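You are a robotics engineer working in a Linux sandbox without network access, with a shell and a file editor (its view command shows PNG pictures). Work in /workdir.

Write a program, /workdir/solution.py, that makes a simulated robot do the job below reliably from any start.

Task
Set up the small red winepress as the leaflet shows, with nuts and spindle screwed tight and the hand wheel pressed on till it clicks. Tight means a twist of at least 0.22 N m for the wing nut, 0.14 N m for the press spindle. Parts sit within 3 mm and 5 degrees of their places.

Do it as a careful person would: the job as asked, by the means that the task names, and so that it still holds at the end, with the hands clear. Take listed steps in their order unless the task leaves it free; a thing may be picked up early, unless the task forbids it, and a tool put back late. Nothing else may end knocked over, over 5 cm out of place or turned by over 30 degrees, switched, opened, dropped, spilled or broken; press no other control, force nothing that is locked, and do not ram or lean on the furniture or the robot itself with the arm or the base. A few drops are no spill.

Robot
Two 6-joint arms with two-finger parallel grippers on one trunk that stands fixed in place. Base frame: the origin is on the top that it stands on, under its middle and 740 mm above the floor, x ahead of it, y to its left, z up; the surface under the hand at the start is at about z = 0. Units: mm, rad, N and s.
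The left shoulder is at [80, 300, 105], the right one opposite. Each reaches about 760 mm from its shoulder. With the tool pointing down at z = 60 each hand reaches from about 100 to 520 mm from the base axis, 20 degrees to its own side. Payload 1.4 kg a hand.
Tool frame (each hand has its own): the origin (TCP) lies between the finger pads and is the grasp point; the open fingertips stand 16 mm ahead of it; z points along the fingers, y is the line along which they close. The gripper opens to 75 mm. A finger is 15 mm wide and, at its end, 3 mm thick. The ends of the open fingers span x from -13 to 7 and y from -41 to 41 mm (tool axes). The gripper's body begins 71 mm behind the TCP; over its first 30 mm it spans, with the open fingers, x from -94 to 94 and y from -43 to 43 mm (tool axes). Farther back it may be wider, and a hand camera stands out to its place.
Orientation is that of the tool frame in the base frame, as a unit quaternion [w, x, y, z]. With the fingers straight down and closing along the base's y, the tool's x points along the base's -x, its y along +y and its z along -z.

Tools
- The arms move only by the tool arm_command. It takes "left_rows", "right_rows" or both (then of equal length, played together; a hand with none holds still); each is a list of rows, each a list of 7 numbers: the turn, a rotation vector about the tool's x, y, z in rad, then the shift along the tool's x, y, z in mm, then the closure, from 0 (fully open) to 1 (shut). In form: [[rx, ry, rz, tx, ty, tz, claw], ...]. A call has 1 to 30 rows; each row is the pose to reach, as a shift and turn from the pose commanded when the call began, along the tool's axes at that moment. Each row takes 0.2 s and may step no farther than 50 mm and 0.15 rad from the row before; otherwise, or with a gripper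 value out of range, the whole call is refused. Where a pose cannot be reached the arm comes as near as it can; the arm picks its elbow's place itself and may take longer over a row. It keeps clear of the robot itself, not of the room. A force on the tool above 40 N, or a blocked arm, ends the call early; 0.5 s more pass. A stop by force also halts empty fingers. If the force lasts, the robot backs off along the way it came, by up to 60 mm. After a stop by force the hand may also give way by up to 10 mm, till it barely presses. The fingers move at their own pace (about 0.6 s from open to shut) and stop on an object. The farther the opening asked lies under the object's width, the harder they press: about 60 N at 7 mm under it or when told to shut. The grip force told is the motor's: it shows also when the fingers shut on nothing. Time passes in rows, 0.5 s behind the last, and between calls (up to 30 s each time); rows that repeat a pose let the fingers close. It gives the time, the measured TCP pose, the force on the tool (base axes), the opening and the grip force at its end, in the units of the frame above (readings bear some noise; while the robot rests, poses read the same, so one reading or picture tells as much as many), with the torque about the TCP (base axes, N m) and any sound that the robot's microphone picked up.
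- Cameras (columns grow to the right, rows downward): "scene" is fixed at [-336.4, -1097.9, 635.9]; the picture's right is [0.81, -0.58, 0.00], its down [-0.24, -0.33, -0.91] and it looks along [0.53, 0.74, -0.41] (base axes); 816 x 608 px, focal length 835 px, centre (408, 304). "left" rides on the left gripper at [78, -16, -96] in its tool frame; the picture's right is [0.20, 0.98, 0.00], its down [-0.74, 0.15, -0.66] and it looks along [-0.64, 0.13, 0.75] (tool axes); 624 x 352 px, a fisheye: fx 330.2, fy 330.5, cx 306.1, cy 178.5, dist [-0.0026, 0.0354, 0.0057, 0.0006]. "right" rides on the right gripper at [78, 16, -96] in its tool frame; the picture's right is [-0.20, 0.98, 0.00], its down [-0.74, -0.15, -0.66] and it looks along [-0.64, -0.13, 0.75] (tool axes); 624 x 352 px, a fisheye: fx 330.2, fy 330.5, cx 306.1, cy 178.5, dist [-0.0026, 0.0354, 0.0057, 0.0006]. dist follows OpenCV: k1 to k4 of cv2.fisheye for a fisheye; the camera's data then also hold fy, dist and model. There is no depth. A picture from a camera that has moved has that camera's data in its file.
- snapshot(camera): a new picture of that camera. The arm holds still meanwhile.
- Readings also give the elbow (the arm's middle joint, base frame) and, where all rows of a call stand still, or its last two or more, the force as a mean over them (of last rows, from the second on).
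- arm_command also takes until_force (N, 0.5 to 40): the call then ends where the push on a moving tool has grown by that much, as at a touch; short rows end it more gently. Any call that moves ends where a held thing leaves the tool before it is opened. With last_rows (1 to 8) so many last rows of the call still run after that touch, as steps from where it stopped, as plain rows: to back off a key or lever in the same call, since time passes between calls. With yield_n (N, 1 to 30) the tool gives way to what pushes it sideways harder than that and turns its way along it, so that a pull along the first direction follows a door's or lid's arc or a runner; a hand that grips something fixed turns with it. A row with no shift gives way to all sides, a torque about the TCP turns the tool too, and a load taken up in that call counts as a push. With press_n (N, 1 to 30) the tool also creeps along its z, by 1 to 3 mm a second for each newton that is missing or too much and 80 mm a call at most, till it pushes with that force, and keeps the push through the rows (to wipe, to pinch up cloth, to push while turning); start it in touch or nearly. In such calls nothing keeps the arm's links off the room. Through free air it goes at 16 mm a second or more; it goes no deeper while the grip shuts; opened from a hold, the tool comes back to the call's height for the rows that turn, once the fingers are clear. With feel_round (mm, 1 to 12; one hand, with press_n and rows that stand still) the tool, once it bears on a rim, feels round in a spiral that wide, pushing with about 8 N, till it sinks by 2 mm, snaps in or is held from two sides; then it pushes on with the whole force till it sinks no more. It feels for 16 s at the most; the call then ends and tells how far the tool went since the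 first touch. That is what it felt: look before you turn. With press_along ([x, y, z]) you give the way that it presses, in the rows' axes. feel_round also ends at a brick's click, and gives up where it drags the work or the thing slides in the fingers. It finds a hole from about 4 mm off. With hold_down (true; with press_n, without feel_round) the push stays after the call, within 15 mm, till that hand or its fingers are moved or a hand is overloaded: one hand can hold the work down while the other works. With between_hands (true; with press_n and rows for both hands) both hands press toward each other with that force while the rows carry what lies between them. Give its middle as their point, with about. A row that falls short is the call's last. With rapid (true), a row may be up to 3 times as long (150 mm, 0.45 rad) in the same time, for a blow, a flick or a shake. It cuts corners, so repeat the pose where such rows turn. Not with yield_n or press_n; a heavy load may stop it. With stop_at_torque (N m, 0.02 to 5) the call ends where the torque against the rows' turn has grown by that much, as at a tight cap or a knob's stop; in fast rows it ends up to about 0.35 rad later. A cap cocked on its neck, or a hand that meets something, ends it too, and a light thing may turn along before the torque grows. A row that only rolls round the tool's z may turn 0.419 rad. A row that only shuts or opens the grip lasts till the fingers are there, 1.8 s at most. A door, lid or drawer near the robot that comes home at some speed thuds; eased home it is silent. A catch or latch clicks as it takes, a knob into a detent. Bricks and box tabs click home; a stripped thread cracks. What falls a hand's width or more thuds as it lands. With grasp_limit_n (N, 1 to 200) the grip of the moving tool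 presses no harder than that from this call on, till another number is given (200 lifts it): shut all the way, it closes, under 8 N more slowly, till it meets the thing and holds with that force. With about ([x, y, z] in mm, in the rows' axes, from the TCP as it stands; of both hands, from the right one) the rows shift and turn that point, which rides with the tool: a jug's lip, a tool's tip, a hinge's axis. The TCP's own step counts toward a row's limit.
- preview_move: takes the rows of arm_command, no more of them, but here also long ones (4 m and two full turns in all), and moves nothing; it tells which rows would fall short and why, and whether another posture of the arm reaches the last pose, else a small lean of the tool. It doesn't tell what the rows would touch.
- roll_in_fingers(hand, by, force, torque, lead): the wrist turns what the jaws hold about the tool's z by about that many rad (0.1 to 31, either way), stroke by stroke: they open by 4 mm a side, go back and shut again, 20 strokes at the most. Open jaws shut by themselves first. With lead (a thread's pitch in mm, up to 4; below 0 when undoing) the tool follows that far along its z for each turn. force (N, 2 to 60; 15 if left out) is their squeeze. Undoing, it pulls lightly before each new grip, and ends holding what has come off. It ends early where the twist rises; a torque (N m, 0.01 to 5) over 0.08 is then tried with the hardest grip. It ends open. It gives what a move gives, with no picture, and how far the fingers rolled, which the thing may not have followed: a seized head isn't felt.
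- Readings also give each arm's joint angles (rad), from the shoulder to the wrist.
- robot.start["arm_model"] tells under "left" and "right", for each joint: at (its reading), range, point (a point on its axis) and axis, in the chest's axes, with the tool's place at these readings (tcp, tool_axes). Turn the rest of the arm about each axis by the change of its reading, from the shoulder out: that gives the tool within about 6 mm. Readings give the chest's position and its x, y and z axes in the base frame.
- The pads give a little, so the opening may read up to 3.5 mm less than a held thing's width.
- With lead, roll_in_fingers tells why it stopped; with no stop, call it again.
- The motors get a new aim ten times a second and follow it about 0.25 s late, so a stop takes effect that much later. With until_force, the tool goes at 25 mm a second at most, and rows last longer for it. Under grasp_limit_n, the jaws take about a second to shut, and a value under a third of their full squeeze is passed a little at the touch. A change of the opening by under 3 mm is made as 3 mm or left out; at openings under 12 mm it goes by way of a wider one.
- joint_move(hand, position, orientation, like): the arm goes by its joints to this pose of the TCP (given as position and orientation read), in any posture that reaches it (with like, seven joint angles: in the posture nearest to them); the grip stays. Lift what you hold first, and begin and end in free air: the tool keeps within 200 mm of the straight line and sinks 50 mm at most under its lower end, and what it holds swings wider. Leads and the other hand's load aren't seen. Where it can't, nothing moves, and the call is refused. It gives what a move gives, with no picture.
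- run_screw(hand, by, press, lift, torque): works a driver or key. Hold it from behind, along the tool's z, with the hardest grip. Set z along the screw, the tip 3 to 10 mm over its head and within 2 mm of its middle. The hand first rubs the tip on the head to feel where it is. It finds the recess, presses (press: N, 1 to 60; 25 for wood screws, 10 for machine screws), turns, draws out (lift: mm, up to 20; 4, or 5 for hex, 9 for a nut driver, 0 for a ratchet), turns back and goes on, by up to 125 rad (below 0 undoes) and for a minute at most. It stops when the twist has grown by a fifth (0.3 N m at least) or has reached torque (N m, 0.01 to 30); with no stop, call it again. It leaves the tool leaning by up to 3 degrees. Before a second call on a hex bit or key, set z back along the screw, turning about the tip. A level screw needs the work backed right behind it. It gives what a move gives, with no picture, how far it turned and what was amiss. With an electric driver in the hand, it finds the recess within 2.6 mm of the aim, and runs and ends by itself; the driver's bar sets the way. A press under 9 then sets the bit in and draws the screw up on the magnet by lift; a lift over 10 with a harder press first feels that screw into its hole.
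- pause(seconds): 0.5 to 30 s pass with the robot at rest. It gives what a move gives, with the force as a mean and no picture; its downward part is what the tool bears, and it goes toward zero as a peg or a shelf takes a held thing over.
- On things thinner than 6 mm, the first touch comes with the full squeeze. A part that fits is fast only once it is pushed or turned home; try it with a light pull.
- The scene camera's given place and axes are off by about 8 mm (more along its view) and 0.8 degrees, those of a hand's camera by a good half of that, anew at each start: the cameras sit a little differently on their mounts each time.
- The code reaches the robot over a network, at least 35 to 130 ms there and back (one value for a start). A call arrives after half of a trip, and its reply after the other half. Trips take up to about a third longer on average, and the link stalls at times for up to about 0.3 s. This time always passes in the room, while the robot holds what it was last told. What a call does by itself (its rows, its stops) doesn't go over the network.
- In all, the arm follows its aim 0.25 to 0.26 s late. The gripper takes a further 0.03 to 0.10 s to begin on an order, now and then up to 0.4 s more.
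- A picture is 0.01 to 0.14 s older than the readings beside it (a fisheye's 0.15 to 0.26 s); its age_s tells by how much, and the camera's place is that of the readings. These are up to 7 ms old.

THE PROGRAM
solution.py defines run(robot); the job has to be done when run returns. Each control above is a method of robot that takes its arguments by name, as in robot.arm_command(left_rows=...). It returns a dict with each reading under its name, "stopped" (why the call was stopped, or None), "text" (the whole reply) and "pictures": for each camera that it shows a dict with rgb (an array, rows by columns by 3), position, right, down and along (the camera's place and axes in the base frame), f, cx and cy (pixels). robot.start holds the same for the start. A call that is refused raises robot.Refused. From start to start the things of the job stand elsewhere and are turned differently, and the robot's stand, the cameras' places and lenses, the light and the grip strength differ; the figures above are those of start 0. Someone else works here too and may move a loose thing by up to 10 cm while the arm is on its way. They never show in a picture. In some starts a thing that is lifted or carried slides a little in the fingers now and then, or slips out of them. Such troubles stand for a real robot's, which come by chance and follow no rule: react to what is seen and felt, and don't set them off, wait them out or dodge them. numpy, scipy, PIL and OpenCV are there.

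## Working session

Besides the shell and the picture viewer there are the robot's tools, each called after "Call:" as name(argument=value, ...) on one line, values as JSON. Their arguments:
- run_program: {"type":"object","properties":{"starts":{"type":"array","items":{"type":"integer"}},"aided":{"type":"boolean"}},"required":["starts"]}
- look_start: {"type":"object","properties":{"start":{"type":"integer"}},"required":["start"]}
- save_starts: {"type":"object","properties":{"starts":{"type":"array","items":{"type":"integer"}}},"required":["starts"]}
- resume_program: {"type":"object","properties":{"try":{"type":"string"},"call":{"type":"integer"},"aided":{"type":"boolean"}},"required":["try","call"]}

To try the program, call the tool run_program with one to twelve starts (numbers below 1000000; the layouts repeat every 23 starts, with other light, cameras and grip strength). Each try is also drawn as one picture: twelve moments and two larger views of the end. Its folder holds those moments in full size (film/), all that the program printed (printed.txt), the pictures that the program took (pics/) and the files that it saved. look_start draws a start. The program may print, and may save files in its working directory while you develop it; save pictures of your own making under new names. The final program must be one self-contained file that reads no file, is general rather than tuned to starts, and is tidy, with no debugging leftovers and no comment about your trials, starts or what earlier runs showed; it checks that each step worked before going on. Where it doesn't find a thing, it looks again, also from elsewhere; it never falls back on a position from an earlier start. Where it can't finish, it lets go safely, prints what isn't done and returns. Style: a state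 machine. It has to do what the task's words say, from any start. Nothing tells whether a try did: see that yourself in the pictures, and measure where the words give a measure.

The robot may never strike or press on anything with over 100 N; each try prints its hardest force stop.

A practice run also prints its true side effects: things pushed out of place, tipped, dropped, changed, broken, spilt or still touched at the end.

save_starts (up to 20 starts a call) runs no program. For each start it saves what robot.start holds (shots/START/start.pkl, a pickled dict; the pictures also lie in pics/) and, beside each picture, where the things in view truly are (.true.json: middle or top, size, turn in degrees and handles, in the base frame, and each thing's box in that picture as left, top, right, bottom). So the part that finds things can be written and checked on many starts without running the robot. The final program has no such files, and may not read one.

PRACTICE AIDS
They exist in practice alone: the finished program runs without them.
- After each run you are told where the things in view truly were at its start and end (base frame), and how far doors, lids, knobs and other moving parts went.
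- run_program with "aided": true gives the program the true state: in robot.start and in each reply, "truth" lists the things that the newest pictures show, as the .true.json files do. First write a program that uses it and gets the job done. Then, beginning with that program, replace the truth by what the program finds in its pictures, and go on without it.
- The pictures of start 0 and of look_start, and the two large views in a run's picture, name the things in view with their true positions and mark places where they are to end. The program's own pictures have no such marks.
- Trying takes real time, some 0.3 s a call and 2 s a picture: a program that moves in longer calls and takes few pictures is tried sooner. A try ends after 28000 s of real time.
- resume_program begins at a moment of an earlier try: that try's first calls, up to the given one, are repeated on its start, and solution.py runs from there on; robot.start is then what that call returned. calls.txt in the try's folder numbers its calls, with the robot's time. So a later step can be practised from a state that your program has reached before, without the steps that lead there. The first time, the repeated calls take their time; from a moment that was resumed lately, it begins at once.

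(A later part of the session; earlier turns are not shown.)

```bash
cd /workdir; cat src/75_paths.py src/78_parts.py
```

```text
# ---------------------------------------------------------------------------
# Paths that keep clear of the table, the things and the robot itself
# ---------------------------------------------------------------------------

WIDE = 28.0
HIGH = np.array([0, -0.35, 1.25, 1.3, 0, 0])
SMALL_SHIFTS = shift(*(9 * unit(lattice((-1, 0, 1), (-1, 0, 1), (0, 1))[np.arange(18) != 8] * 1.0)).T)
SMALL_TURNS = np.concatenate([shift(z=3) @ turn(axis, [-0.08, 0.08]) for axis in range(3)])


def hand_balls(side, opening):
    finger = FINGER_BALLS + [0, opening / 2, 0, 0]
    return np.r_[finger, finger * [1, -1, 1, 1], HAND_BALLS, [CAMERA_BALL * [1, side, 1, 1]]]


def joint_line(a, b):
    return np.linspace(a, b, int(np.abs((b - a) * [2, 2, 2, 1, 1, 0.6]).max() / 0.08) + 2)[1:]


class Pilot:
    """Moves one arm through the scene."""

    def __init__(self, scene, arm):
        self.scene, self.arm = scene, arm
        self.other = next(other for other in scene.arms if other is not arm)
        self.random = np.random.default_rng(0)

    def room(self, q, opening, but=(), grasping=False):
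        """The least free space round the arm, and what it carries, in each posture.

        A thing that is being searched for may stand anywhere, so the height over the table counts less then.
        """
        arm, scene = self.arm, self.scene
        hand = hand_balls(arm.side, opening)
        if arm.held and not grasping:
            hand = np.r_[hand, np.c_[apply(arm.held.local.value, arm.held.shape.skin), np.zeros(150)]]
        frames = arm.tool.frames(q)
        groups = [(6, hand), (3, LINK_BALLS[3]), (2, LINK_BALLS[2]), (1, LINK_BALLS[1])]
        points = np.concatenate([apply(frames[link], balls[:, :3]) for link, balls in groups], 1)
        radii = np.concatenate([balls[:, 3] for _, balls in groups])
        above = points[..., 2] - radii
        if grasping:
            above[:, radii < 1] *= 6
        above = np.minimum(above - scene.bench.height(points), above / (5 if scene.searching else 1))
        free = np.minimum(above, scene.distance(points, 80, (*but, arm.held)) - radii)
        coarse = np.flatnonzero((radii[:-3] > 5) | (np.arange(len(radii) - 3) % 5 == 0))
        robot = STAND.distance(points[:, coarse])
        robot[:, :-5] = np.minimum(robot[:, :-5], UPPER_ARM.distance(apply(inv(frames[1]), points[:, coarse[:-5]])))
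        if not grasping:
            robot = np.minimum(robot, self.room_from_other(points[:, coarse]))
        return np.minimum(free.min(1), (robot - radii[coarse]).min(1)).clip(None, WIDE)

    def dip(self, poses, opening):
        """How far the hand reaches below the table's top in some tool poses."""
        balls = hand_balls(self.arm.side, opening)
        return (balls[:, 3] - poses[..., 2, :3] @ balls[:, :3].T - poses[..., 2, 3:]).max(-1)

    def room_from_other(self, points):
        frames = self.other.tool.frames(self.other.q)
        groups = [*LINK_BALLS.items(), (6, np.array([(0, 0, -20, 60), (-44, 0, -90, 75), (70, 0, -100, 40)]))]
        centres = np.concatenate([apply(frames[link], balls[:, :3]) for link, balls in groups])
        return (norm(points[..., None, :] - centres) - np.concatenate([balls[:, 3] for _, balls in groups])).min(-1)

    def way_out(self, q):
        """Small steps that lead from a posture up and away into wide free space."""
        tool, opening = self.arm.tool, self.arm.opening
        path, room = [q], self.room(q[None], opening)[0]
        while room < WIDE and len(path) < 25:
            pose = tool.pose_at(path[-1])
            moves = np.r_[SMALL_SHIFTS, about(pose[:3, 3], SMALL_TURNS)]
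            options = within_limits(tool.joints_for(moves @ pose), 0.03)
            rooms = self.room(options, opening)
            rises = tool.pose_at(options)[:, 2, 3] - pose[2, 3]
            best = np.argmax(rooms + 0.25 * rises - 3 * norm(options - path[-1]))
            path.append(options[best])
            room = rooms[best]

    def bridge(self, start, goal):
        """The shortest free path over random raised postures; legs are checked as they are needed."""
        opening = self.arm.opening
        needed = min(WIDE - 6, self.room(np.array([start, goal]), opening).min() - 2)
        for scatter in (0.1, 0.25, 0.4):
            nodes = start + self.random.uniform(-0.1, 1.1, (80, 1)) * (goal - start)
            nodes[:, 1:4] += self.random.uniform(0, 1.1, (80, 1)) * (HIGH - nodes)[:, 1:4]
            nodes = within_limits(nodes + self.random.normal(0, scatter, nodes.shape), 0.05)
            nodes = np.r_[[start, goal], nodes[self.room(nodes, opening) >= WIDE]]
            lengths = norm((nodes[:, None] - nodes) * [2, 2, 2, 1, 1, 0.6]) + 0.2
            free = set()
            for _ in range(80):
                _, before = dijkstra(lengths, indices=1, return_predecessors=True)
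                stops = [0]
                while before[stops[-1]] >= 0:
                    stops.append(before[stops[-1]])
                legs = list(zip(stops, stops[1:]))
                for i, j in [leg for leg in legs if leg not in free]:
                    if self.room(joint_line(nodes[i], nodes[j]), opening).min() < needed:
                        lengths[i, j] = lengths[j, i] = 0
                        break
                    free.add((i, j))
                else:
                    if legs:
                        return np.concatenate([joint_line(nodes[i], nodes[j]) for i, j in legs])
                    break
        raise Trouble(f"the {self.arm.hand} arm finds no free path")

    def run(self, path, free=True):
        self.arm.follow(path, np.clip(1.3 * self.room(path, self.arm.opening), 8, 36), free)

    def withdraw(self):
        path = self.way_out(self.arm.q)
        if len(path) > 1:
            self.run(path[1:], False)

    def travel(self, goal):
        """Goes to a posture, by the shortest way if that is no tighter than its ends."""
        arm = self.arm
        goal = within_limits(goal, 0.02)
        if self.room(arm.q[None], arm.opening)[0] < 4:
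            self.withdraw()
        path = joint_line(arm.q, goal)
        rooms = self.room(np.r_[[arm.q], path], arm.opening)
        if rooms.min() < min(rooms[0], rooms[-1]) - 1 or (rooms < WIDE - 6).sum() > 5:
            out, back = self.way_out(arm.q), self.way_out(goal)[::-1]
            path = np.r_[out[1:], self.bridge(out[-1], back[0]), back[1:]]
        self.run(path)

    def viewpoint(self, point, distance, pitch, unlike=()):
        """A free posture whose camera sees a point from about `pitch` above, unlike the given directions."""
        arm = self.arm
        azimuth, down, roll, extra = lattice(span(180, 20)[1:], pitch + span(15, 15), span(180, 20)[1:], (0, 60, 140)).T
        sights = shift(*point) @ turn(2, azimuth * DEG) @ turn(1, (90 + down) * DEG) @ shift(z=-distance - extra)
        q = arm.tool.joints_for(sights @ turn(2, roll * DEG) @ turn(0, -0.27) @ inv(arm.eye.local.value))
        cost = 0.3 * norm(q - arm.q) + np.abs(down - pitch) / 30 + extra / 50
        for direction in unlike:
            cost += 3 * np.abs(sights[:, :3, 2] @ direction) ** 2
        order = [k for k in np.argsort(cost) if joint_room(q[k]) > 0.08]
        for chosen in np.array_split(np.array(order[:300], int), 10) if len(order) >= 10 else ():
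            lines = np.linspace(sights[chosen, :3, 3], point + 45 * -sights[chosen, :3, 2], 14, axis=1)
            clear = np.minimum(self.scene.distance(lines, 10, [self.other.held]), self.room_from_other(lines) + 35)
            good = chosen[(clear.min(1) > 3) & (self.room(q[chosen], arm.opening) > WIDE - 6)]
            if len(good):
                return q[good[0]]

    def park(self):
        if np.abs(self.arm.q - mirrored(PARK, self.arm.side)).max() > 0.1:
            self.travel(mirrored(PARK, self.arm.side))
# ---------------------------------------------------------------------------
# How each part is held, where it goes and how it gets there
# ---------------------------------------------------------------------------

def spins(count):
    return turn(2, np.arange(count) * 2 * np.pi / count)


def key(z, xy=(0, 0), twist=0, down=0):
    """A pose relative to a seat (mm, degrees), with the force that the hand presses down with there (N)."""
    return np.array([*xy, z, 0, 0, twist * DEG, down], float)


def feel(rim, depth, twist=0, down=1.5):
    """Comes down on a rim without a push, and then presses on into it, turning to and fro."""
    return [key(rim - 1), key(rim - 2, twist=twist, down=down), key(rim - depth, twist=-twist, down=down)]


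class Pinch(typing.NamedTuple):
    """The fingers close on a point of a part along `azimuth`, turned by `tilt` about the part's x axis.

    The point lies `depth` ahead of the TCP. For a pinch that only just holds, the fingertips `sink` on to the table.
    The part's `width` there may be off by `leeway`; the fingers come to it `margin` wider. A pinch that is second
    best has a `cost`.
    """
    point: tuple
    azimuth: float
    width: float
    depth: float
    tilt: float = 0
    sink: float = 0
    leeway: float = 3
    margin: float = 15
    cost: float = 0


class Hold:
    """A pinch, with the tool pitched about the line along which the fingers close."""

    def __init__(self, pinch, pitch, fit_to_seat=False):
        self.pinch = (shift(*pinch.point) @ turn(0, pinch.tilt * DEG) @ turn(2, (pinch.azimuth - 90) * DEG)
                      @ turn(1, np.pi - pitch))
        self.pose, self.pitch, self.fit_to_seat = self.pinch @ shift(z=-pinch.depth), pitch, fit_to_seat
        self.width, self.sink, self.leeway = pinch.width, pinch.sink, pinch.leeway
        self.opening = min(FULL_OPENING, pinch.width + pinch.margin - pinch.sink)
        self.cost = norm(np.array(pinch.point[:2])) / 70 + pinch.cost

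    def fits(self, opening):
        return self.width - 3 - self.leeway < opening < self.width + self.leeway


class Part:
    """One step of the leaflet.

    `seats` lie in the frame of `base`. The part looks the same after each of the `twins` and fits its
    seat after each of the `turns`. `entry` leads through free air to just above the seat or its rim.
    `catch` finds the way past that rim, to below the height `caught`, with aims `stride` apart. `home`
    leads on to below the height `deep`, where the part is let go. The tool pitches by up to `pitch`
    degrees at the seat; the `spare` pinches serve only to move the part on the table. Once in, the part
    can shift by about `play` mm and lean by about `lean` rad; it has to be seen within `near` mm of its seat.
    """

    def __init__(self, base, seats, twins, pinches, weight, entry, home, catch=(), caught=2.2, deep=2.2, stride=0.0,
                 turns=None, spare=(), pitch=70, force=200, lift=16, play=0.4, lean=0.003, near=4.0):
        self.base, self.seats, self.weight, self.force, self.lift = base, seats, weight, force, lift
        self.play, self.near = np.array([play, play, 0.4, lean, lean, 0.03]), near
        self.caught, self.deep, self.stride = caught, deep, stride
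        self.twins, self.turns = twins, twins if turns is None else turns
        self.entry, self.catch, self.home = (np.reshape(keys, (-1, 7)) for keys in (entry, catch, home))
        self.course = np.r_[self.entry, self.catch[-1:], self.home[-1:]]
        self.course[:, 2] = self.course[:, 2].clip(0)
        self.holds = [Hold(pinch, angle * DEG, pinch in pinches and abs(angle) <= pitch)
                      for pinch in (*pinches, *spare) for angle in span(130, 5)]


class Thread:
    """How a screwed part is turned: the pinches to take it by, and the twist at which it is surely tight."""

    def __init__(self, lead, twins, pinches, opening, force, snug, tight):
        self.lead, self.twins, self.pinches, self.opening, self.force = lead, twins, pinches, opening, force
        self.snug, self.tight = snug, tight


class Berth:
    """A seat, with the turn in which a part goes into it."""

    def __init__(self, base, seat, turned):
        self.base, self.seat, self.turned = base, seat, turned

    frame = property(lambda self: self.base.pose @ self.seat)

    def pose(self, keys):
        return self.frame @ motion(keys[..., :6]) @ self.turned

    def place(self, thing):
        """A thing's pose as a key."""
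        return np.r_[six_vector(inv(self.frame) @ thing.pose @ inv(self.turned)), 0]

    def offset(self, thing):
        """How far a thing is beside its seat and above it (mm), and how far it leans (rad)."""
        T = inv(self.frame) @ thing.pose
        return norm(T[:2, 3]), T[2, 3], angle_between(T[:3, 2], UP)

    def on_axis(self, thing):
        """The pose of a thing that stands straight over its seat, at the height and turn that it has."""
        T = inv(self.frame) @ thing.pose
        return self.frame @ shift(z=T[2, 3]) @ turn(2, heading(T[:, 0]))


ROUND = spins(24)
STUD_RIM = STUD_TOP - SHOULDER_Z
PLUNGER_SEAT = PLATE_TOP + PARCEL_HEIGHT + 1
SPINDLE_SEAT = PLUNGER_SEAT + PLUNGER_HEIGHT - SHOULDER_Z
SPINDLE_RIM = YOKE_HEIGHT - SPINDLE_SEAT
PARTS = {
    "beaker": Part("press", [shift(*BEAKER_SPOT, SPOT_TOP)], ROUND, [Pinch((0, 0, 28), 0, 53, 10)], weight=0.9, force=20,
                   entry=[key(12, (-11, -11)), key(2, (-11, -11)), key(2)], home=[key(0)], near=1.9),
    "ring": Part("press", [shift(z=TRAY_FLOOR)], spins(8), [Pinch((47.3, 0, 15), azimuth, 18.6, 10) for azimuth in (0, 180)],
                 weight=3.7, entry=[key(16), key(7)], home=[*feel(4, 3, 2), key(-1, down=1.5)], stride=0.8),
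    "parcel": Part("press", [shift(z=PLATE_TOP)], ROUND, [Pinch((0, 0, 23), 0, 58, 10)], weight=0.7, force=4,
                   entry=[key(26), key(4)], home=[key(0)], near=1.9),
    "stave": Part("ring", spins(8) @ shift(x=SLOT_RADIUS), spins(2),
                  [Pinch((0, 0, 78), 0, 12, 8), Pinch((0, 0, 78), 90, 26, 11), Pinch((0, 0, 78), 90, 26, 14.5, cost=2)],
                  weight=0.17, lift=28, entry=[key(33), key(25.5)], catch=feel(RING_HEIGHT, 6, down=2), caught=17, stride=1.6,
                  home=[key(3, down=1.5)], deep=15, lean=0.015),
    "hoop": Part("ring", [shift(z=STAVE_LENGTH - HOOP_SKIRT)], spins(8),
                 [Pinch((50.4, 0, 14.5), azimuth, 15, 11) for azimuth in (0, 180)], weight=2.2, entry=[key(24), key(16.5)],
                 catch=feel(HOOP_SKIRT, 4, 2, 1), caught=11.5, stride=0.8, home=[key(6)], deep=9.5, play=1.2, near=2.7),
    "plunger": Part("press", [shift(z=PLUNGER_SEAT)], ROUND, [Pinch((0, 0, 57), 0, 27.8, 10)], weight=1.0,
                    entry=[key(63), key(30), key(5)], home=[key(0.5)], deep=3, near=1.9),
    "yoke": Part("press", [shift(z=SHOULDER_Z) @ turn(2, np.pi / 2)], spins(2),
                 [Pinch((x, 0, 9), 90, 27.8, 11, cost=6 * (abs(x) > 50)) for x in (0, -35, 35, -70, 70)], weight=3.9,
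                 entry=[key(34), key(29.5)], catch=feel(STUD_RIM, 6, 1), caught=22.5, stride=0.8, home=[key(0, down=2)], deep=10),
    "nut": Part("press", shift(y=np.array([-POST_Y, POST_Y]), z=SHOULDER_Z + YOKE_HEIGHT), spins(2),
                [Pinch((0, 0, 15), 0, 37.6, 12, margin=24), Pinch((0, 0, 15), 0, 37.6, 17.5, sink=4, cost=4)],
                spare=[Pinch((0, 0, 10.9), azimuth, 18, 12, tilt=90, leeway=7, margin=20) for azimuth in (90, -90)],
                weight=0.2, turns=ROUND, pitch=115, entry=[key(21), key(15)], catch=feel(STUD_RIM - YOKE_HEIGHT, 4, 4),
                caught=10.4, stride=0.8, home=[key(7, twist=-15, down=1.5)], deep=10.4),
    "spindle": Part("yoke", [shift(z=SPINDLE_SEAT)], spins(2), [Pinch((0, 0, 56.5), 0, 29, 10)], turns=ROUND, pitch=115,
                    spare=[Pinch((0, 0, 8), 0, 13.5, 13), Pinch((0, 0, 28), 0, 13.5, 12)], weight=1.3,
                    entry=[key(SPINDLE_RIM + 9), key(SPINDLE_RIM + 3.5)], catch=feel(SPINDLE_RIM, 5, 4),
                    caught=SPINDLE_RIM - 1.4, stride=0.8, home=[key(SPINDLE_RIM - 6, twist=-15, down=1.5)],
                    deep=SPINDLE_RIM - 0.3),
    "wheel": Part("spindle", [shift(z=HEX_TOP)], ROUND, [Pinch((0, 0, 8), 0, 58, 12)], weight=0.7, entry=[key(22), key(16.5)],
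                  catch=feel(PEG_TOP - HEX_TOP - 1, 5, 4), caught=11, stride=0.8, home=[key(2, down=3)], deep=11),
}
THREADS = {
    "nut": Thread(1.25, spins(2), [Pinch((0, 0, 16), 0, 37.6, 11), Pinch((-13, 0, 17), 90, 3.4, 12)],
                  opening=56, force=200, snug=0.22, tight=0.36),
    "spindle": Thread(2.5, spins(72), [Pinch((0, 0, 56.5), 90, 28, 10)], opening=46, force=38, snug=0.18, tight=0.32),
}
```

```bash
cd /workdir; cat src/80_plans.py; grep -n "STAND\|UPPER_ARM\|BALLS\|balls" src/*.py
```

```text
# ---------------------------------------------------------------------------
# Choosing arms, holds and postures
# ---------------------------------------------------------------------------

FINGER_EDGE = np.array([6.5, 0.0, 16.0])
FINGERTIP = np.array([0.0, 0.0, 14.0])
THUMB_OPENING = 31.0
CLICK_FORCES = np.arange(10.0, 51, 5)


def descent(*heights):
    return shift(z=np.array(heights, float))


class Plan:
    """Which arm takes which thing by which hold, and where to: a seat, or a spot on the table."""

    def __init__(self, cost, hand, thing, twin, hold):
        self.cost, self.hand, self.thing, self.twin, self.hold = cost, hand, thing, twin, hold
        self.spot = None


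class Planner:
    def __init__(self, scene, hands):
        self.scene, self.hands = scene, hands
        self.random = np.random.default_rng(0)

    def strain(self, hand, poses, opening, thing=None, lenient=False):
        """How awkward each row of tool poses is; infinite where one is out of reach or the hand is in the table.

        Given the thing that is handled, the room round the whole arm counts too.
        """
        q = hand.arm.tool.joints_for(poses)
        slack = joint_room(q).min(-1) + 0.03 * lenient
        reached = (slack > 0.03) & (hand.dip(poses, opening).max(-1) < 2 * lenient)
        cost = np.where(reached, 0.1 / slack.clip(0.03), np.inf)
        for tried in hand.tried:
            cost += 2 * np.exp(-(norm(q - tried).min(-1) / 0.3) ** 2)
        if thing and reached.any():
            room = hand.room(q[reached].reshape(-1, 6), opening, [thing], True) + 2 * lenient
            room = room.reshape(reached.sum(), -1).min(1)
            cost[reached] += np.where(room > 0.5, 6 / (room.clip(0) + 1), np.inf)
        return cost

    def holds(self, hand, thing, to_seat):
        """The holds in which the hand touches the part with its pads alone."""
        holds = [hold for hold in PARTS[thing.kind].holds if hold.fit_to_seat or not to_seat]
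        for hold in holds:
            balls = hand_balls(hand.arm.side, hold.opening)
            if (thing.shape.distance(apply(hold.pose, balls[:, :3])) - balls[:, 3]).min() > 2:
                yield hold

    def seatings(self, hand, thing, grasp, width, seat, lenient=False):
        """The strain of putting a part into a seat, for each of the turns in which it fits."""
        part = PARTS[thing.kind]
        poses = Berth(self.scene.one(part.base), seat, part.turns[:, None]).pose(part.course) @ grasp
        return self.strain(hand, poses, width + 8, thing, lenient)

    def berth_for_load(self, hand, seat):
        """The best way into the seat for what the hand holds; None if there is none."""
        thing = hand.arm.held
        part = PARTS[thing.kind]
        costs = self.seatings(hand, thing, inv(thing.local.value), hand.hold.width, seat, lenient=True)
        if np.isfinite(costs.min()):
            return Berth(self.scene.one(part.base), seat, part.turns[costs.argmin()])

    def pickings(self, hand, thing, poses, hold, roughly=False):
        """The strain of taking a part that lies at some poses, for each of its twins; `roughly` skips the room round it."""
        part = PARTS[thing.kind]
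        grasps = poses[..., None, :, :] @ part.twins @ hold.pose
        pitch = np.arccos(-grasps[..., 2, 2].clip(-1, 1))
        usable = (np.abs(grasps[..., 2, 1]) < 0.4) & (pitch < (26 if hold.sink else 71) * DEG)
        cost = np.full(usable.shape, np.inf)
        if usable.any():
            course = descent(0, part.lift) @ grasps[usable][:, None]
            cost[usable] = self.strain(hand, course, hold.opening, None if roughly else thing)
        return cost + 0.75 * pitch ** 2 + hold.cost

    def endings(self, thing, seat):
        """The arms and holds with which a part can be put into the seat, with their strain."""
        endings = [(hand, hold, self.seatings(hand, thing, hold.pose, hold.width, seat).min() + 0.75 * hold.pitch ** 2)
                   for hand in self.hands for hold in self.holds(hand, thing, True)]
        return [ending for ending in endings if np.isfinite(ending[2])]

    def hardest(self, thing, seats):
        """The index of the seat that is hardest to get at; it is filled while there is most room."""
        def ease(seat):
            return sum(np.exp(-strain - 2 * hold.pitch ** 2) for _, hold, strain in self.endings(thing, seat)
                       if hold.width == PARTS[thing.kind].holds[0].width)
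        return int(np.argmin([ease(seat) for seat in seats])) if len(seats) > 2 else 0

    def best_pick(self, thing, pose, endings):
        plans = [Plan(np.inf, None, thing, None, None)]
        for hand, hold, strain in endings:
            costs = self.pickings(hand, thing, pose, hold)
            plans.append(Plan(strain + costs.min(), hand, thing, PARTS[thing.kind].twins[costs.argmin()], hold))
        return min(plans, key=lambda plan: plan.cost)

    def clearance(self, thing, poses, enough):
        """The free space round a thing in each of some poses on the table."""
        skin = apply(poses, thing.shape.skin[::5])
        room = np.minimum(self.scene.distance(skin, enough, [thing]), STAND.distance(skin))
        return np.minimum(room, self.scene.bench.inset(skin) + 15).min(-1)

    def free_spots(self, thing):
        """For each way to lay a thing down: free poses on the table and how cramped they are."""
        for rest, _ in STEADY_RESTS[thing.kind]:
            middle = apply(rest, thing.shape.middle) * [1, 1, 0]
            x, y, yaw = self.random.uniform((130, -600, -np.pi), (560, 700, np.pi), (5000, 3)).T
            poses = shift(x, y) @ turn(2, yaw) @ shift(*-middle) @ rest
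            bare = self.scene.bench.bare(apply(poses, thing.shape.skin[::5])).min(-1)
            room = self.clearance(thing, poses, 50)
            free = room > 20
            yield poses[free], (50 - room[free]) / 20 + 2 * (bare[free] < 8)

    def spot_for_load(self, hand):
        """Where the hand can lay down what it holds."""
        thing = hand.arm.held
        for spots, cramped in self.free_spots(thing):
            spots = (spots[:, None] @ PARTS[thing.kind].twins[:2]).reshape(-1, 4, 4)
            falls = hand.fall(spots)
            poses = hand.tool_pose(descent(0, 20) @ (shift(z=falls) @ spots)[:, None])
            costs = np.repeat(cramped, 2) + self.strain(hand, poses, hand.hold.opening, lenient=True) + 10 * np.abs(poses[:, 0, 2, 1])
            costs += norm((poses[:, 0] - hand.arm.pose)[:, :2, 3]) / 300 + falls / 2
            best = np.argsort(costs)[:80]
            costs = costs[best] + self.strain(hand, poses[best], hand.hold.opening, thing, lenient=True)
            if np.isfinite(costs.min(initial=np.inf)):
                return spots[best[costs.argmin()]]
        raise Trouble(f"there is no place to lay the {thing.kind} down")

    def first_legs(self, thing):
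        """Some easy and some less easy ways to take a thing, wherever it is to go."""
        plans = [Plan(cost, hand, thing, twin, hold) for hand in self.hands for hold in self.holds(hand, thing, False)
                 for cost, twin in zip(self.pickings(hand, thing, thing.pose, hold), PARTS[thing.kind].twins)
                 if np.isfinite(cost)]
        plans.sort(key=lambda plan: plan.cost)
        return [plans[k] for k in np.unique(np.geomspace(1, len(plans), 20).astype(int) - 1)] if plans else []

    def detour(self, thing, endings):
        """The best way to lay a thing down elsewhere, from where it can go to its seat, and the cost of both legs."""
        legs, best, least = self.first_legs(thing), None, np.inf
        for spots, cramped in self.free_spots(thing) if legs and endings else ():
            useful = sorted(endings, key=lambda ending: ending[2] + self.pickings(
                ending[0], thing, spots[:60], ending[1], roughly=True).min(initial=np.inf))[:14]
            courses = np.array([descent(0, 20) @ spots[:, None] @ leg.twin @ leg.hold.pose for leg in legs])
            there = np.array([leg.cost + self.strain(leg.hand, course, leg.hold.opening) for leg, course in zip(legs, courses)])
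            there += 0.75 * np.arccos(-courses[:, :, 0, 2, 2].clip(-1, 1)) ** 2
            hopeful = np.argsort(there.min(0) + cramped)[:1200]
            onward = np.min([strain + self.pickings(hand, thing, spots[hopeful], hold, True).min(1)
                             for hand, hold, strain in useful], 0)
            for k in hopeful[np.argsort((there.min(0) + cramped)[hopeful] + onward)[:30]]:
                onward = cramped[k] + self.best_pick(thing, spots[k], useful).cost
                for leg, course, cost in zip(legs, courses[:, k], there[:, k] + onward):
                    if cost < least:
                        cost += self.strain(leg.hand, course[None], leg.hold.opening, thing)[0]
                        if cost < least:
                            best, least, leg.spot = leg, cost, spots[k] @ leg.twin
            if best:
                break
        return best, least

    def plan(self, things, seat):
        """The next carry that takes one of the things to the seat or nearer to it; None if there is none."""
        endings = self.endings(things[0], seat)
        plan = min((self.best_pick(thing, thing.pose, endings) for thing in things), key=lambda plan: plan.cost)
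        if plan.cost > 7:
            for thing in things:
                detour, cost = self.detour(thing, endings)
                if cost + 2 < plan.cost:
                    return detour
        return plan if np.isfinite(plan.cost) else None

    def hook(self, hand, thing, way):
        """The shut fingertips' poses just behind the nearest wall of a thing that is to go along `way`."""
        azimuth, pitch, roll = lattice(span(20, 20), np.arange(5, 66, 10), span(105, 15)).T * DEG
        turned = turn(2, heading(-way) + azimuth) @ turn(1, np.pi - pitch) @ turn(2, roll) @ shift(z=-16)
        balls = hand_balls(hand.arm.side, 0)[:2 * len(FINGER_BALLS)]
        fingers = apply(turned, balls[:, :3])
        lifts = shift(z=2.5 - (fingers[..., 2] - balls[:, 3]).min(1))
        places = shift(*(thing.middle * [1, 1, 0] - span(thing.shape.radius + 30, 4)[:, None] * way).T)
        poses = places @ (lifts @ turned)[:, None]
        gaps = (thing.shape.distance(apply(inv(thing.pose) @ poses, balls[:, :3])) - balls[:, 3]).min(-1)
        behind = np.logical_or.accumulate(gaps < -1, 1) & (gaps > 4)
        return poses[np.arange(len(poses)), behind.argmax(1)][behind.any(1)], pitch[behind.any(1)]

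    def drag(self, thing):
        """The hand, the hooking pose and the shift that draw a thing to where it is easier to take."""
        best, least = None, np.inf
        for hand, angle in itertools.product(self.hands, span(180, 20)[1:] * DEG):
            way = apply(turn(2, angle), unit((hand.arm.base - thing.middle) * [1, 1, 0]))
            shifts = np.arange(0, 131, 10)[:, None] * way
            room = self.clearance(thing, shift(*shifts.T) @ thing.pose, 30)
            reach = norm((thing.middle + shifts - hand.arm.base)[:, :2])
            free = np.minimum.accumulate(room) > min(2, room[0] - 1)
            gain = np.where(free, room / 12 - np.abs(reach - 400) / 40, -np.inf)
            if gain[3:].max() > gain[0]:
                pull = shifts[3 + gain[3:].argmax()]
                poses, pitch = self.hook(hand, thing, way)
                course = np.array([shift(z=25), np.eye(4), shift(*pull / 2), shift(*pull)]) @ poses[:, None]
                costs = self.strain(hand, course, 0, thing) + 3 * pitch ** 2 - gain[3:].max()
                if costs.min(initial=np.inf) < least:
                    best, least = (hand, poses[costs.argmin()], pull), costs.min()
        return best

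    def window(self, thing):
        """The hand, its grips and the range of bearings that give the longest strokes, over a quarter turn, on a screw."""
        thread, axis = THREADS[thing.kind], shift(*thing.pose[:3, 3])
        best, most = None, -np.inf
        for hand, pitch in itertools.product(self.hands, np.arange(20, 66, 5) * DEG):
            bearings = heading(thing.middle - hand.arm.base) + span(175, 5) * DEG
            grips = np.array([turn(2, (90 - pinch.azimuth) * DEG) @ Hold(pinch, pitch).pose for pinch in thread.pinches])
            poses = axis @ turn(2, bearings)[:, None] @ grips
            gearing = np.abs(np.gradient(hand.arm.tool.joints_for(poses), bearings, axis=0)).max((1, 2))
            awkward = np.maximum(self.strain(hand, poses, thread.opening, thing), 1.15 * gearing)
            for limit in (2.5, 6):
                for run in np.split(np.arange(len(awkward)), np.flatnonzero(np.diff(awkward < limit)) + 1):
                    score = min(len(run), 27) - 4 * pitch - 2 * limit
                    if awkward[run[0]] < limit and len(run) > 19 and score > most:
                        best, most = (hand, grips, bearings[run[0]], bearings[run[-1]]), score
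        if not best:
            raise Trouble(f"no hand can turn the {thing.kind}")
        return best

    def thumb(self, wheel):
        """The hand and the pose, relative to the wheel's web, in which two fingertips can press hardest."""
        azimuth, pitch = lattice(span(180, 10)[1:], np.arange(15, 61, 5)).T * DEG
        turned = turn(2, azimuth) @ turn(1, np.pi - pitch) @ shift(*-FINGER_EDGE)
        web, options = apply(wheel.pose, WEB_TOP * UP), []
        for hand in self.hands:
            poses = shift(*web) @ descent(14, -4) @ turned[:, None]
            q = hand.arm.tool.joints_for(shift(*web) @ turned)
            bend = give(hand.arm.tool.frames(q), FINGER_EDGE)
            force = (CLICK_FORCES * (joint_room(q[:, None] + CLICK_FORCES[:, None] * bend[:, None]) > 0.01)).max(1)
            costs = self.strain(hand, poses, THUMB_OPENING, wheel) - force / 4 + 100 * norm(bend)
            options.append((costs.min(), hand, turned[costs.argmin()]))
        cost, hand, pose = min(options, key=lambda option: option[0])
        if not np.isfinite(cost):
            raise Trouble("no hand can press on the wheel")
        return hand, pose
src/20_shapes.py:224:def make_finger_balls():
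src/20_shapes.py:227:    balls = []
src/20_shapes.py:232:            balls += [(x, y, z, max(0, -z) / 30) for y in (inner, outer)]
src/20_shapes.py:233:    return np.array(balls)
src/20_shapes.py:236:FINGER_BALLS = make_finger_balls()
src/20_shapes.py:237:HAND_BALLS = np.array([(x, y, -80, 17) for x in (-76, -44, -12) for y in (-30, 0, 30)]
src/20_shapes.py:240:LINK_BALLS = {1: np.array([(0, 0, z, 48) for z in (130, 200, 264)]),
src/20_shapes.py:243:UPPER_ARM = Shape().tube(0, 57, -40, 280)
src/20_shapes.py:244:STAND = Shape().tube(0, 52, 0, 800)
src/20_shapes.py:246:    STAND.tube(0, 58, 0, 150, (60, base_y)).brick(38, 102, 0, 10, (50, base_y))
src/70_scene.py:194:        allowed &= np.minimum(self.distance(grid, 10), STAND.distance(grid)) > 3
src/75_paths.py:11:def hand_balls(side, opening):
src/75_paths.py:12:    finger = FINGER_BALLS + [0, opening / 2, 0, 0]
src/75_paths.py:13:    return np.r_[finger, finger * [1, -1, 1, 1], HAND_BALLS, [CAMERA_BALL * [1, side, 1, 1]]]
src/75_paths.py:34:        hand = hand_balls(arm.side, opening)
src/75_paths.py:38:        groups = [(6, hand), (3, LINK_BALLS[3]), (2, LINK_BALLS[2]), (1, LINK_BALLS[1])]
src/75_paths.py:39:        points = np.concatenate([apply(frames[link], balls[:, :3]) for link, balls in groups], 1)
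src/75_paths.py:40:        radii = np.concatenate([balls[:, 3] for _, balls in groups])
src/75_paths.py:47:        robot = STAND.distance(points[:, coarse])
src/75_paths.py:48:        robot[:, :-5] = np.minimum(robot[:, :-5], UPPER_ARM.distance(apply(inv(frames[1]), points[:, coarse[:-5]])))
src/75_paths.py:55:        balls = hand_balls(self.arm.side, opening)
src/75_paths.py:56:        return (balls[:, 3] - poses[..., 2, :3] @ balls[:, :3].T - poses[..., 2, 3:]).max(-1)
src/75_paths.py:60:        groups = [*LINK_BALLS.items(), (6, np.array([(0, 0, -20, 60), (-44, 0, -90, 75), (70, 0, -100, 40)]))]
src/75_paths.py:61:        centres = np.concatenate([apply(frames[link], balls[:, :3]) for link, balls in groups])
src/75_paths.py:62:        return (norm(points[..., None, :] - centres) - np.concatenate([balls[:, 3] for _, balls in groups])).min(-1)
src/80_plans.py:49:            balls = hand_balls(hand.arm.side, hold.opening)
src/80_plans.py:50:            if (thing.shape.distance(apply(hold.pose, balls[:, :3])) - balls[:, 3]).min() > 2:
src/80_plans.py:102:        room = np.minimum(self.scene.distance(skin, enough, [thing]), STAND.distance(skin))
src/80_plans.py:177:        balls = hand_balls(hand.arm.side, 0)[:2 * len(FINGER_BALLS)]
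src/80_plans.py:178:        fingers = apply(turned, balls[:, :3])
src/80_plans.py:179:        lifts = shift(z=2.5 - (fingers[..., 2] - balls[:, 3]).min(1))
src/80_plans.py:182:        gaps = (thing.shape.distance(apply(inv(thing.pose) @ poses, balls[:, :3])) - balls[:, 3]).min(-1)
```

```bash
cd /workdir; cat src/60_arm.py
```

```text
# ---------------------------------------------------------------------------
# Driving a soft arm with friction
# ---------------------------------------------------------------------------

FULL_OPENING = 75.0
STIFFNESS = np.array([80.0, 80.0, 80.0, 10.0, 10.0, 10.0]) * 1000
SLACK = np.array([0.12, 0.12, 0.15, 0.2, 0.2, 0.2]) * DEG
READING_NOISE = np.full(6, 0.03 * DEG)
MOUNTS = {1: motion([78, -16, -96, -0.599, -0.488, 1.304]), -1: motion([78, 16, -96, -0.516, -0.633, 1.690])}
SWINGS = lattice([1], *[(-1, 1)] * 5) * [1.0, 1.5, 1.5, 1.5, 1.5, 1.2] * DEG
USUAL_LEAD = np.r_[0.22, 0.3, 0.3, 0.4, 0.4, 0.3, 0, 0.1, 0.07, 0.1, 0.1, 0.1, np.zeros(12)] * DEG
LEAD_SPREAD = np.repeat([0.12, 0.04, 0.15, 0.06], 6) * DEG
ORIGIN = np.zeros(3)


class Trouble(Exception):
    """Something didn't go as it should; the state machine decides what follows."""


def paced(path, speeds):
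    """Rows along a joint path, at about the given mm a row for each leg, eased at both ends."""
    poses = forward(path, 0)
    steps = six_vector(inv(poses[:-1]) @ poses[1:])
    lengths = np.max([norm(steps[:, :3]), 330 * norm(steps[:, 3:]), 240 * np.abs(np.diff(path, axis=0)).max(1)], 0)
    times = np.r_[0, np.cumsum(lengths / speeds + 1e-6)]
    rows = int(times[-1]) + 4
    rates = np.minimum(1, np.minimum(np.arange(1, rows + 1) / 2, np.arange(rows, 0, -1) ** 1.5 / 8))
    at = times[-1] * np.cumsum(rates) / rates.sum()
    return np.stack([np.interp(at, times, joint) for joint in path.T], 1)


def within_limits(q, margin):
    """The nearest posture that the joints allow. Where the elbow can't stretch enough, its neighbours make up for it."""
    lack = np.maximum(0, JOINT_LOW[2] + margin - q[..., 2:3])
    return np.clip(q + lack * [0, -0.49, 1, -0.51, 0, 0], JOINT_LOW + margin, JOINT_HIGH - margin)


def give(frames, point):
    """How far each joint's aim has to lie beyond the joint for a point of the tool to press down with 1 N."""
    return -jacobian(frames, apply(frames[-1], point))[..., 2] / STIFFNESS


class Friction:
    """Learns how far each joint's aim has to lead the joint: friction, sag and the load's weight."""

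    def __init__(self):
        self.belief = Belief()
        self.model = self.belief.add(USUAL_LEAD, LEAD_SPREAD)
        self.weight, self.load_at = self.belief.add(np.zeros(1), [0.0]), ORIGIN

    def terms(self, q, direction):
        load = gravity_torque(q)
        factors = np.stack([direction, direction * np.abs(load), np.ones_like(q), load], -2)
        lift = -give(links(q, 0), self.load_at)
        return np.concatenate([factors[..., k, None, :] * np.eye(6) for k in range(4)] + [lift[..., None]], -1)

    def lead(self, q, direction):
        return self.terms(q, direction + 0 * q) @ np.r_[self.model.value, self.weight.value]

    def learn(self, q, direction, lead, spread):
        weight = np.diag(np.ones(6) / spread ** 2)
        surprise = np.clip(lead - self.lead(q, direction), -5 * spread, 5 * spread)
        self.belief.loosen(self.model, np.repeat([0.01, 0, 0.04, 0], 6) * DEG)
        self.belief.update([[(self.terms(q, direction), weight, weight @ surprise)]])

    def forget(self):
        self.belief.reset(self.model, USUAL_LEAD, LEAD_SPREAD)

    def expect_load(self, weight, point=ORIGIN):
        self.belief.reset(self.weight, np.array([weight]), [0.2 * weight])
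        self.load_at = point


class Arm:
    def __init__(self, robot, belief, hand):
        self.robot, self.belief, self.hand = robot, belief, hand
        self.side = 1 if hand == "left" else -1
        base = Frame(belief, None, belief.add(np.eye(4), [8, 8, 8, 0.03, 0.03, 0.03]))
        flex, flex_spread = np.array([[0, 0.7, 0.95, 7, 13, 13], [0.1, 0.4, 0.4, 2, 3, 4]]) / 1000
        errors = belief.add(np.r_[np.zeros(6), flex], np.r_[np.full(6, 0.035), flex_spread])
        self.tool = Tool(base, self.side, errors, belief.add(np.zeros(6), SLACK), self.joints(robot.start))
        self.eye = Frame(belief, self.tool, belief.add(MOUNTS[self.side], [3, 3, 5, 0.006, 0.006, 0.006]))
        self.friction, self.wood = Friction(), np.zeros(3)
        self.reply, self.held, self.claw, self.clicked = robot.start, None, 0.0, False
        self.forget_aim()

    q = property(lambda self: self.tool.q)
    pose = property(lambda self: self.tool.pose)
    opening = property(lambda self: self.reply[self.hand + "_opening"])
    twist = property(lambda self: self.reply[self.hand + "_ft_torque"][2])
    base = property(lambda self: np.array([60.0, 300.0 * self.side, 0.0]))

    def joints(self, reply):
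        q = np.array(reply[self.hand + "_joint angles"], float)[[0, 1, 3, 4, 5, 6]]
        return (q - [0, 0, 0, 0, np.pi / 2, 0]) * [-self.side, 1, 1, 1, -self.side, -self.side]

    def read(self, reply):
        q = self.joints(reply)
        self.belief.fade(self.tool.slack, np.exp(-norm(q - self.q) / 1.5), SLACK)
        self.belief.loosen(self.tool.slack, READING_NOISE)
        self.reply, self.tool.q = reply, q
        self.clicked |= any(sound in str(reply.get("heard")) for sound in ("click", "snap"))

    def forget_aim(self):
        """Rows count from the commanded pose; after a stop that is only known roughly."""
        self.aim, self.aim_known, self.direction = self.q, False, np.zeros(6)

    def fix_aim(self):
        """In free air, a joint move makes the commanded pose known again."""
        if self.aim_known:
            return
        aim = within_limits(self.aim, 0.02)
        pose = forward(aim, self.side)
        x, y, z, w = Rotation.from_matrix(pose[:3, :3]).as_quat().tolist()
        try:
            self.read(self.robot.joint_move(hand=self.hand, position=pose[:3, 3].tolist(), orientation=[w, x, y, z]))
            self.aim, self.aim_known = aim, True
        except self.robot.Refused:
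            pass

    def send(self, aims, **options):
        """Plays joint aims as rows, split where a step or a call would be too long."""
        aims = np.r_[[self.aim], within_limits(aims, 0.005)]
        poses = forward(aims, self.side)
        steps = six_vector(inv(poses[:-1]) @ poses[1:])
        parts = np.maximum(norm(steps[:, :3]) / 46, norm(steps[:, 3:]) / 0.14).astype(int) + 1
        aims = np.concatenate([np.linspace(a, b, n + 1)[1:] for a, b, n in zip(aims, aims[1:], parts)])
        for chunk in np.array_split(aims, -(-len(aims) // 30)):
            steps = six_vector(inv(forward(self.aim, self.side)) @ forward(chunk, self.side))
            rows = np.c_[steps[:, 3:], steps[:, :3], np.full(len(steps), self.claw)].tolist()
            try:
                reply = self.robot.arm_command(**{self.hand + "_rows": rows}, **options)
            except self.robot.Refused as refusal:
                raise Trouble(f"a move of the {self.hand} arm was refused: {refusal}")
            self.read(reply)
            self.aim = chunk[-1]
            if reply["stopped"] or any("out of reach" in key for key in reply):
                self.forget_aim()
                raise Trouble(f"the {self.hand} arm stopped short: {reply['stopped'] or 'out of reach'}")

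    def lead_for(self, rows):
        """The aims that take the joints along the rows against their friction."""
        directions, last = [], self.q
        for q in rows:
            self.direction = np.clip(self.direction + (q - last) / (0.08 * DEG), -1, 1)
            directions.append(self.direction)
            last = q
        return rows + self.friction.lead(rows, np.array(directions))

    def bear(self, rows, point, forces, swings=0.0):
        """Follows rows while a point of the tool presses down with the given forces.

        Meanwhile all joints swing to and fro, which keeps them from sticking and rocks the tool about that point.
        """
        frames = self.tool.frames(rows[-1])
        swing = SWINGS[norm(SWINGS @ jacobian(frames, apply(frames[-1], point))[:, :3]).argmin()]
        beats = swings * (-1) ** (np.arange(len(rows)) // 2)
        self.direction = np.zeros(6)
        bends = forces[:, None] * give(self.tool.frames(rows), point)
        self.send(rows + self.friction.lead(rows, self.direction) + bends + np.outer(beats, swing))

    def arrive(self, q, leeway, spread):
        """Learns from the lag at the end of a move in free air, unless the tool is more than `leeway` off."""
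        if norm((self.tool.pose_at(within_limits(q, 0.01)) - self.pose)[:3, 3]) > leeway + 9 * (not self.aim_known):
            self.friction.forget()
            raise Trouble(f"the {self.hand} arm is held back")
        self.friction.learn(self.q, self.direction, self.aim - self.q, spread)

    def settle(self, q, point, swing):
        """In free air, a swing that dies down leaves the joints nearer to their aims than a plain move does."""
        self.bear(np.tile(q, (18, 1)), point, np.zeros(18), np.r_[np.linspace(swing, 0.2, 17), 0])
        self.arrive(q, 10, 0.17 * DEG)

    def follow(self, path, speed=32, free=True):
        """Runs along a joint path, through free air or in touch with something."""
        rows = paced(np.r_[[self.q], path], speed)
        self.send(self.lead_for(np.r_[rows, rows[-1:]]))
        if free:
            self.arrive(rows[-1], 17, np.where(np.abs(self.direction) > 0.99, 0.25, 0.7) * DEG)

    def straight(self, pose, start=None):
        """The joint path on which the tool goes straight to a pose."""
        return self.tool.joints_for(between(self.pose if start is None else start, pose, np.linspace(0, 1, 13)[1:]))

    def relax(self):
        """Takes the strain off the joints, so that the tool stays where it is and pushes nothing."""
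        self.direction = np.zeros(6)
        self.send(np.linspace(self.aim, self.q + self.friction.lead(self.q, self.direction), 3)[1:])

    def grip(self, opening, force=200):
        self.claw = float(np.clip(1 - opening / FULL_OPENING, 0, 1))
        self.send(np.tile(self.aim, (2, 1)), grasp_limit_n=force)

    def still_picture(self):
        """A picture that keeps its camera's place when the arm moves on."""
        return self.snapshot(types.SimpleNamespace(pose=self.eye.pose, local=self.eye.local))

    def snapshot(self, eye=None):
        data = self.robot.snapshot(camera=self.hand)["pictures"][self.hand]
        return Picture(data, eye or self.eye, self.opening, self.wood)
```

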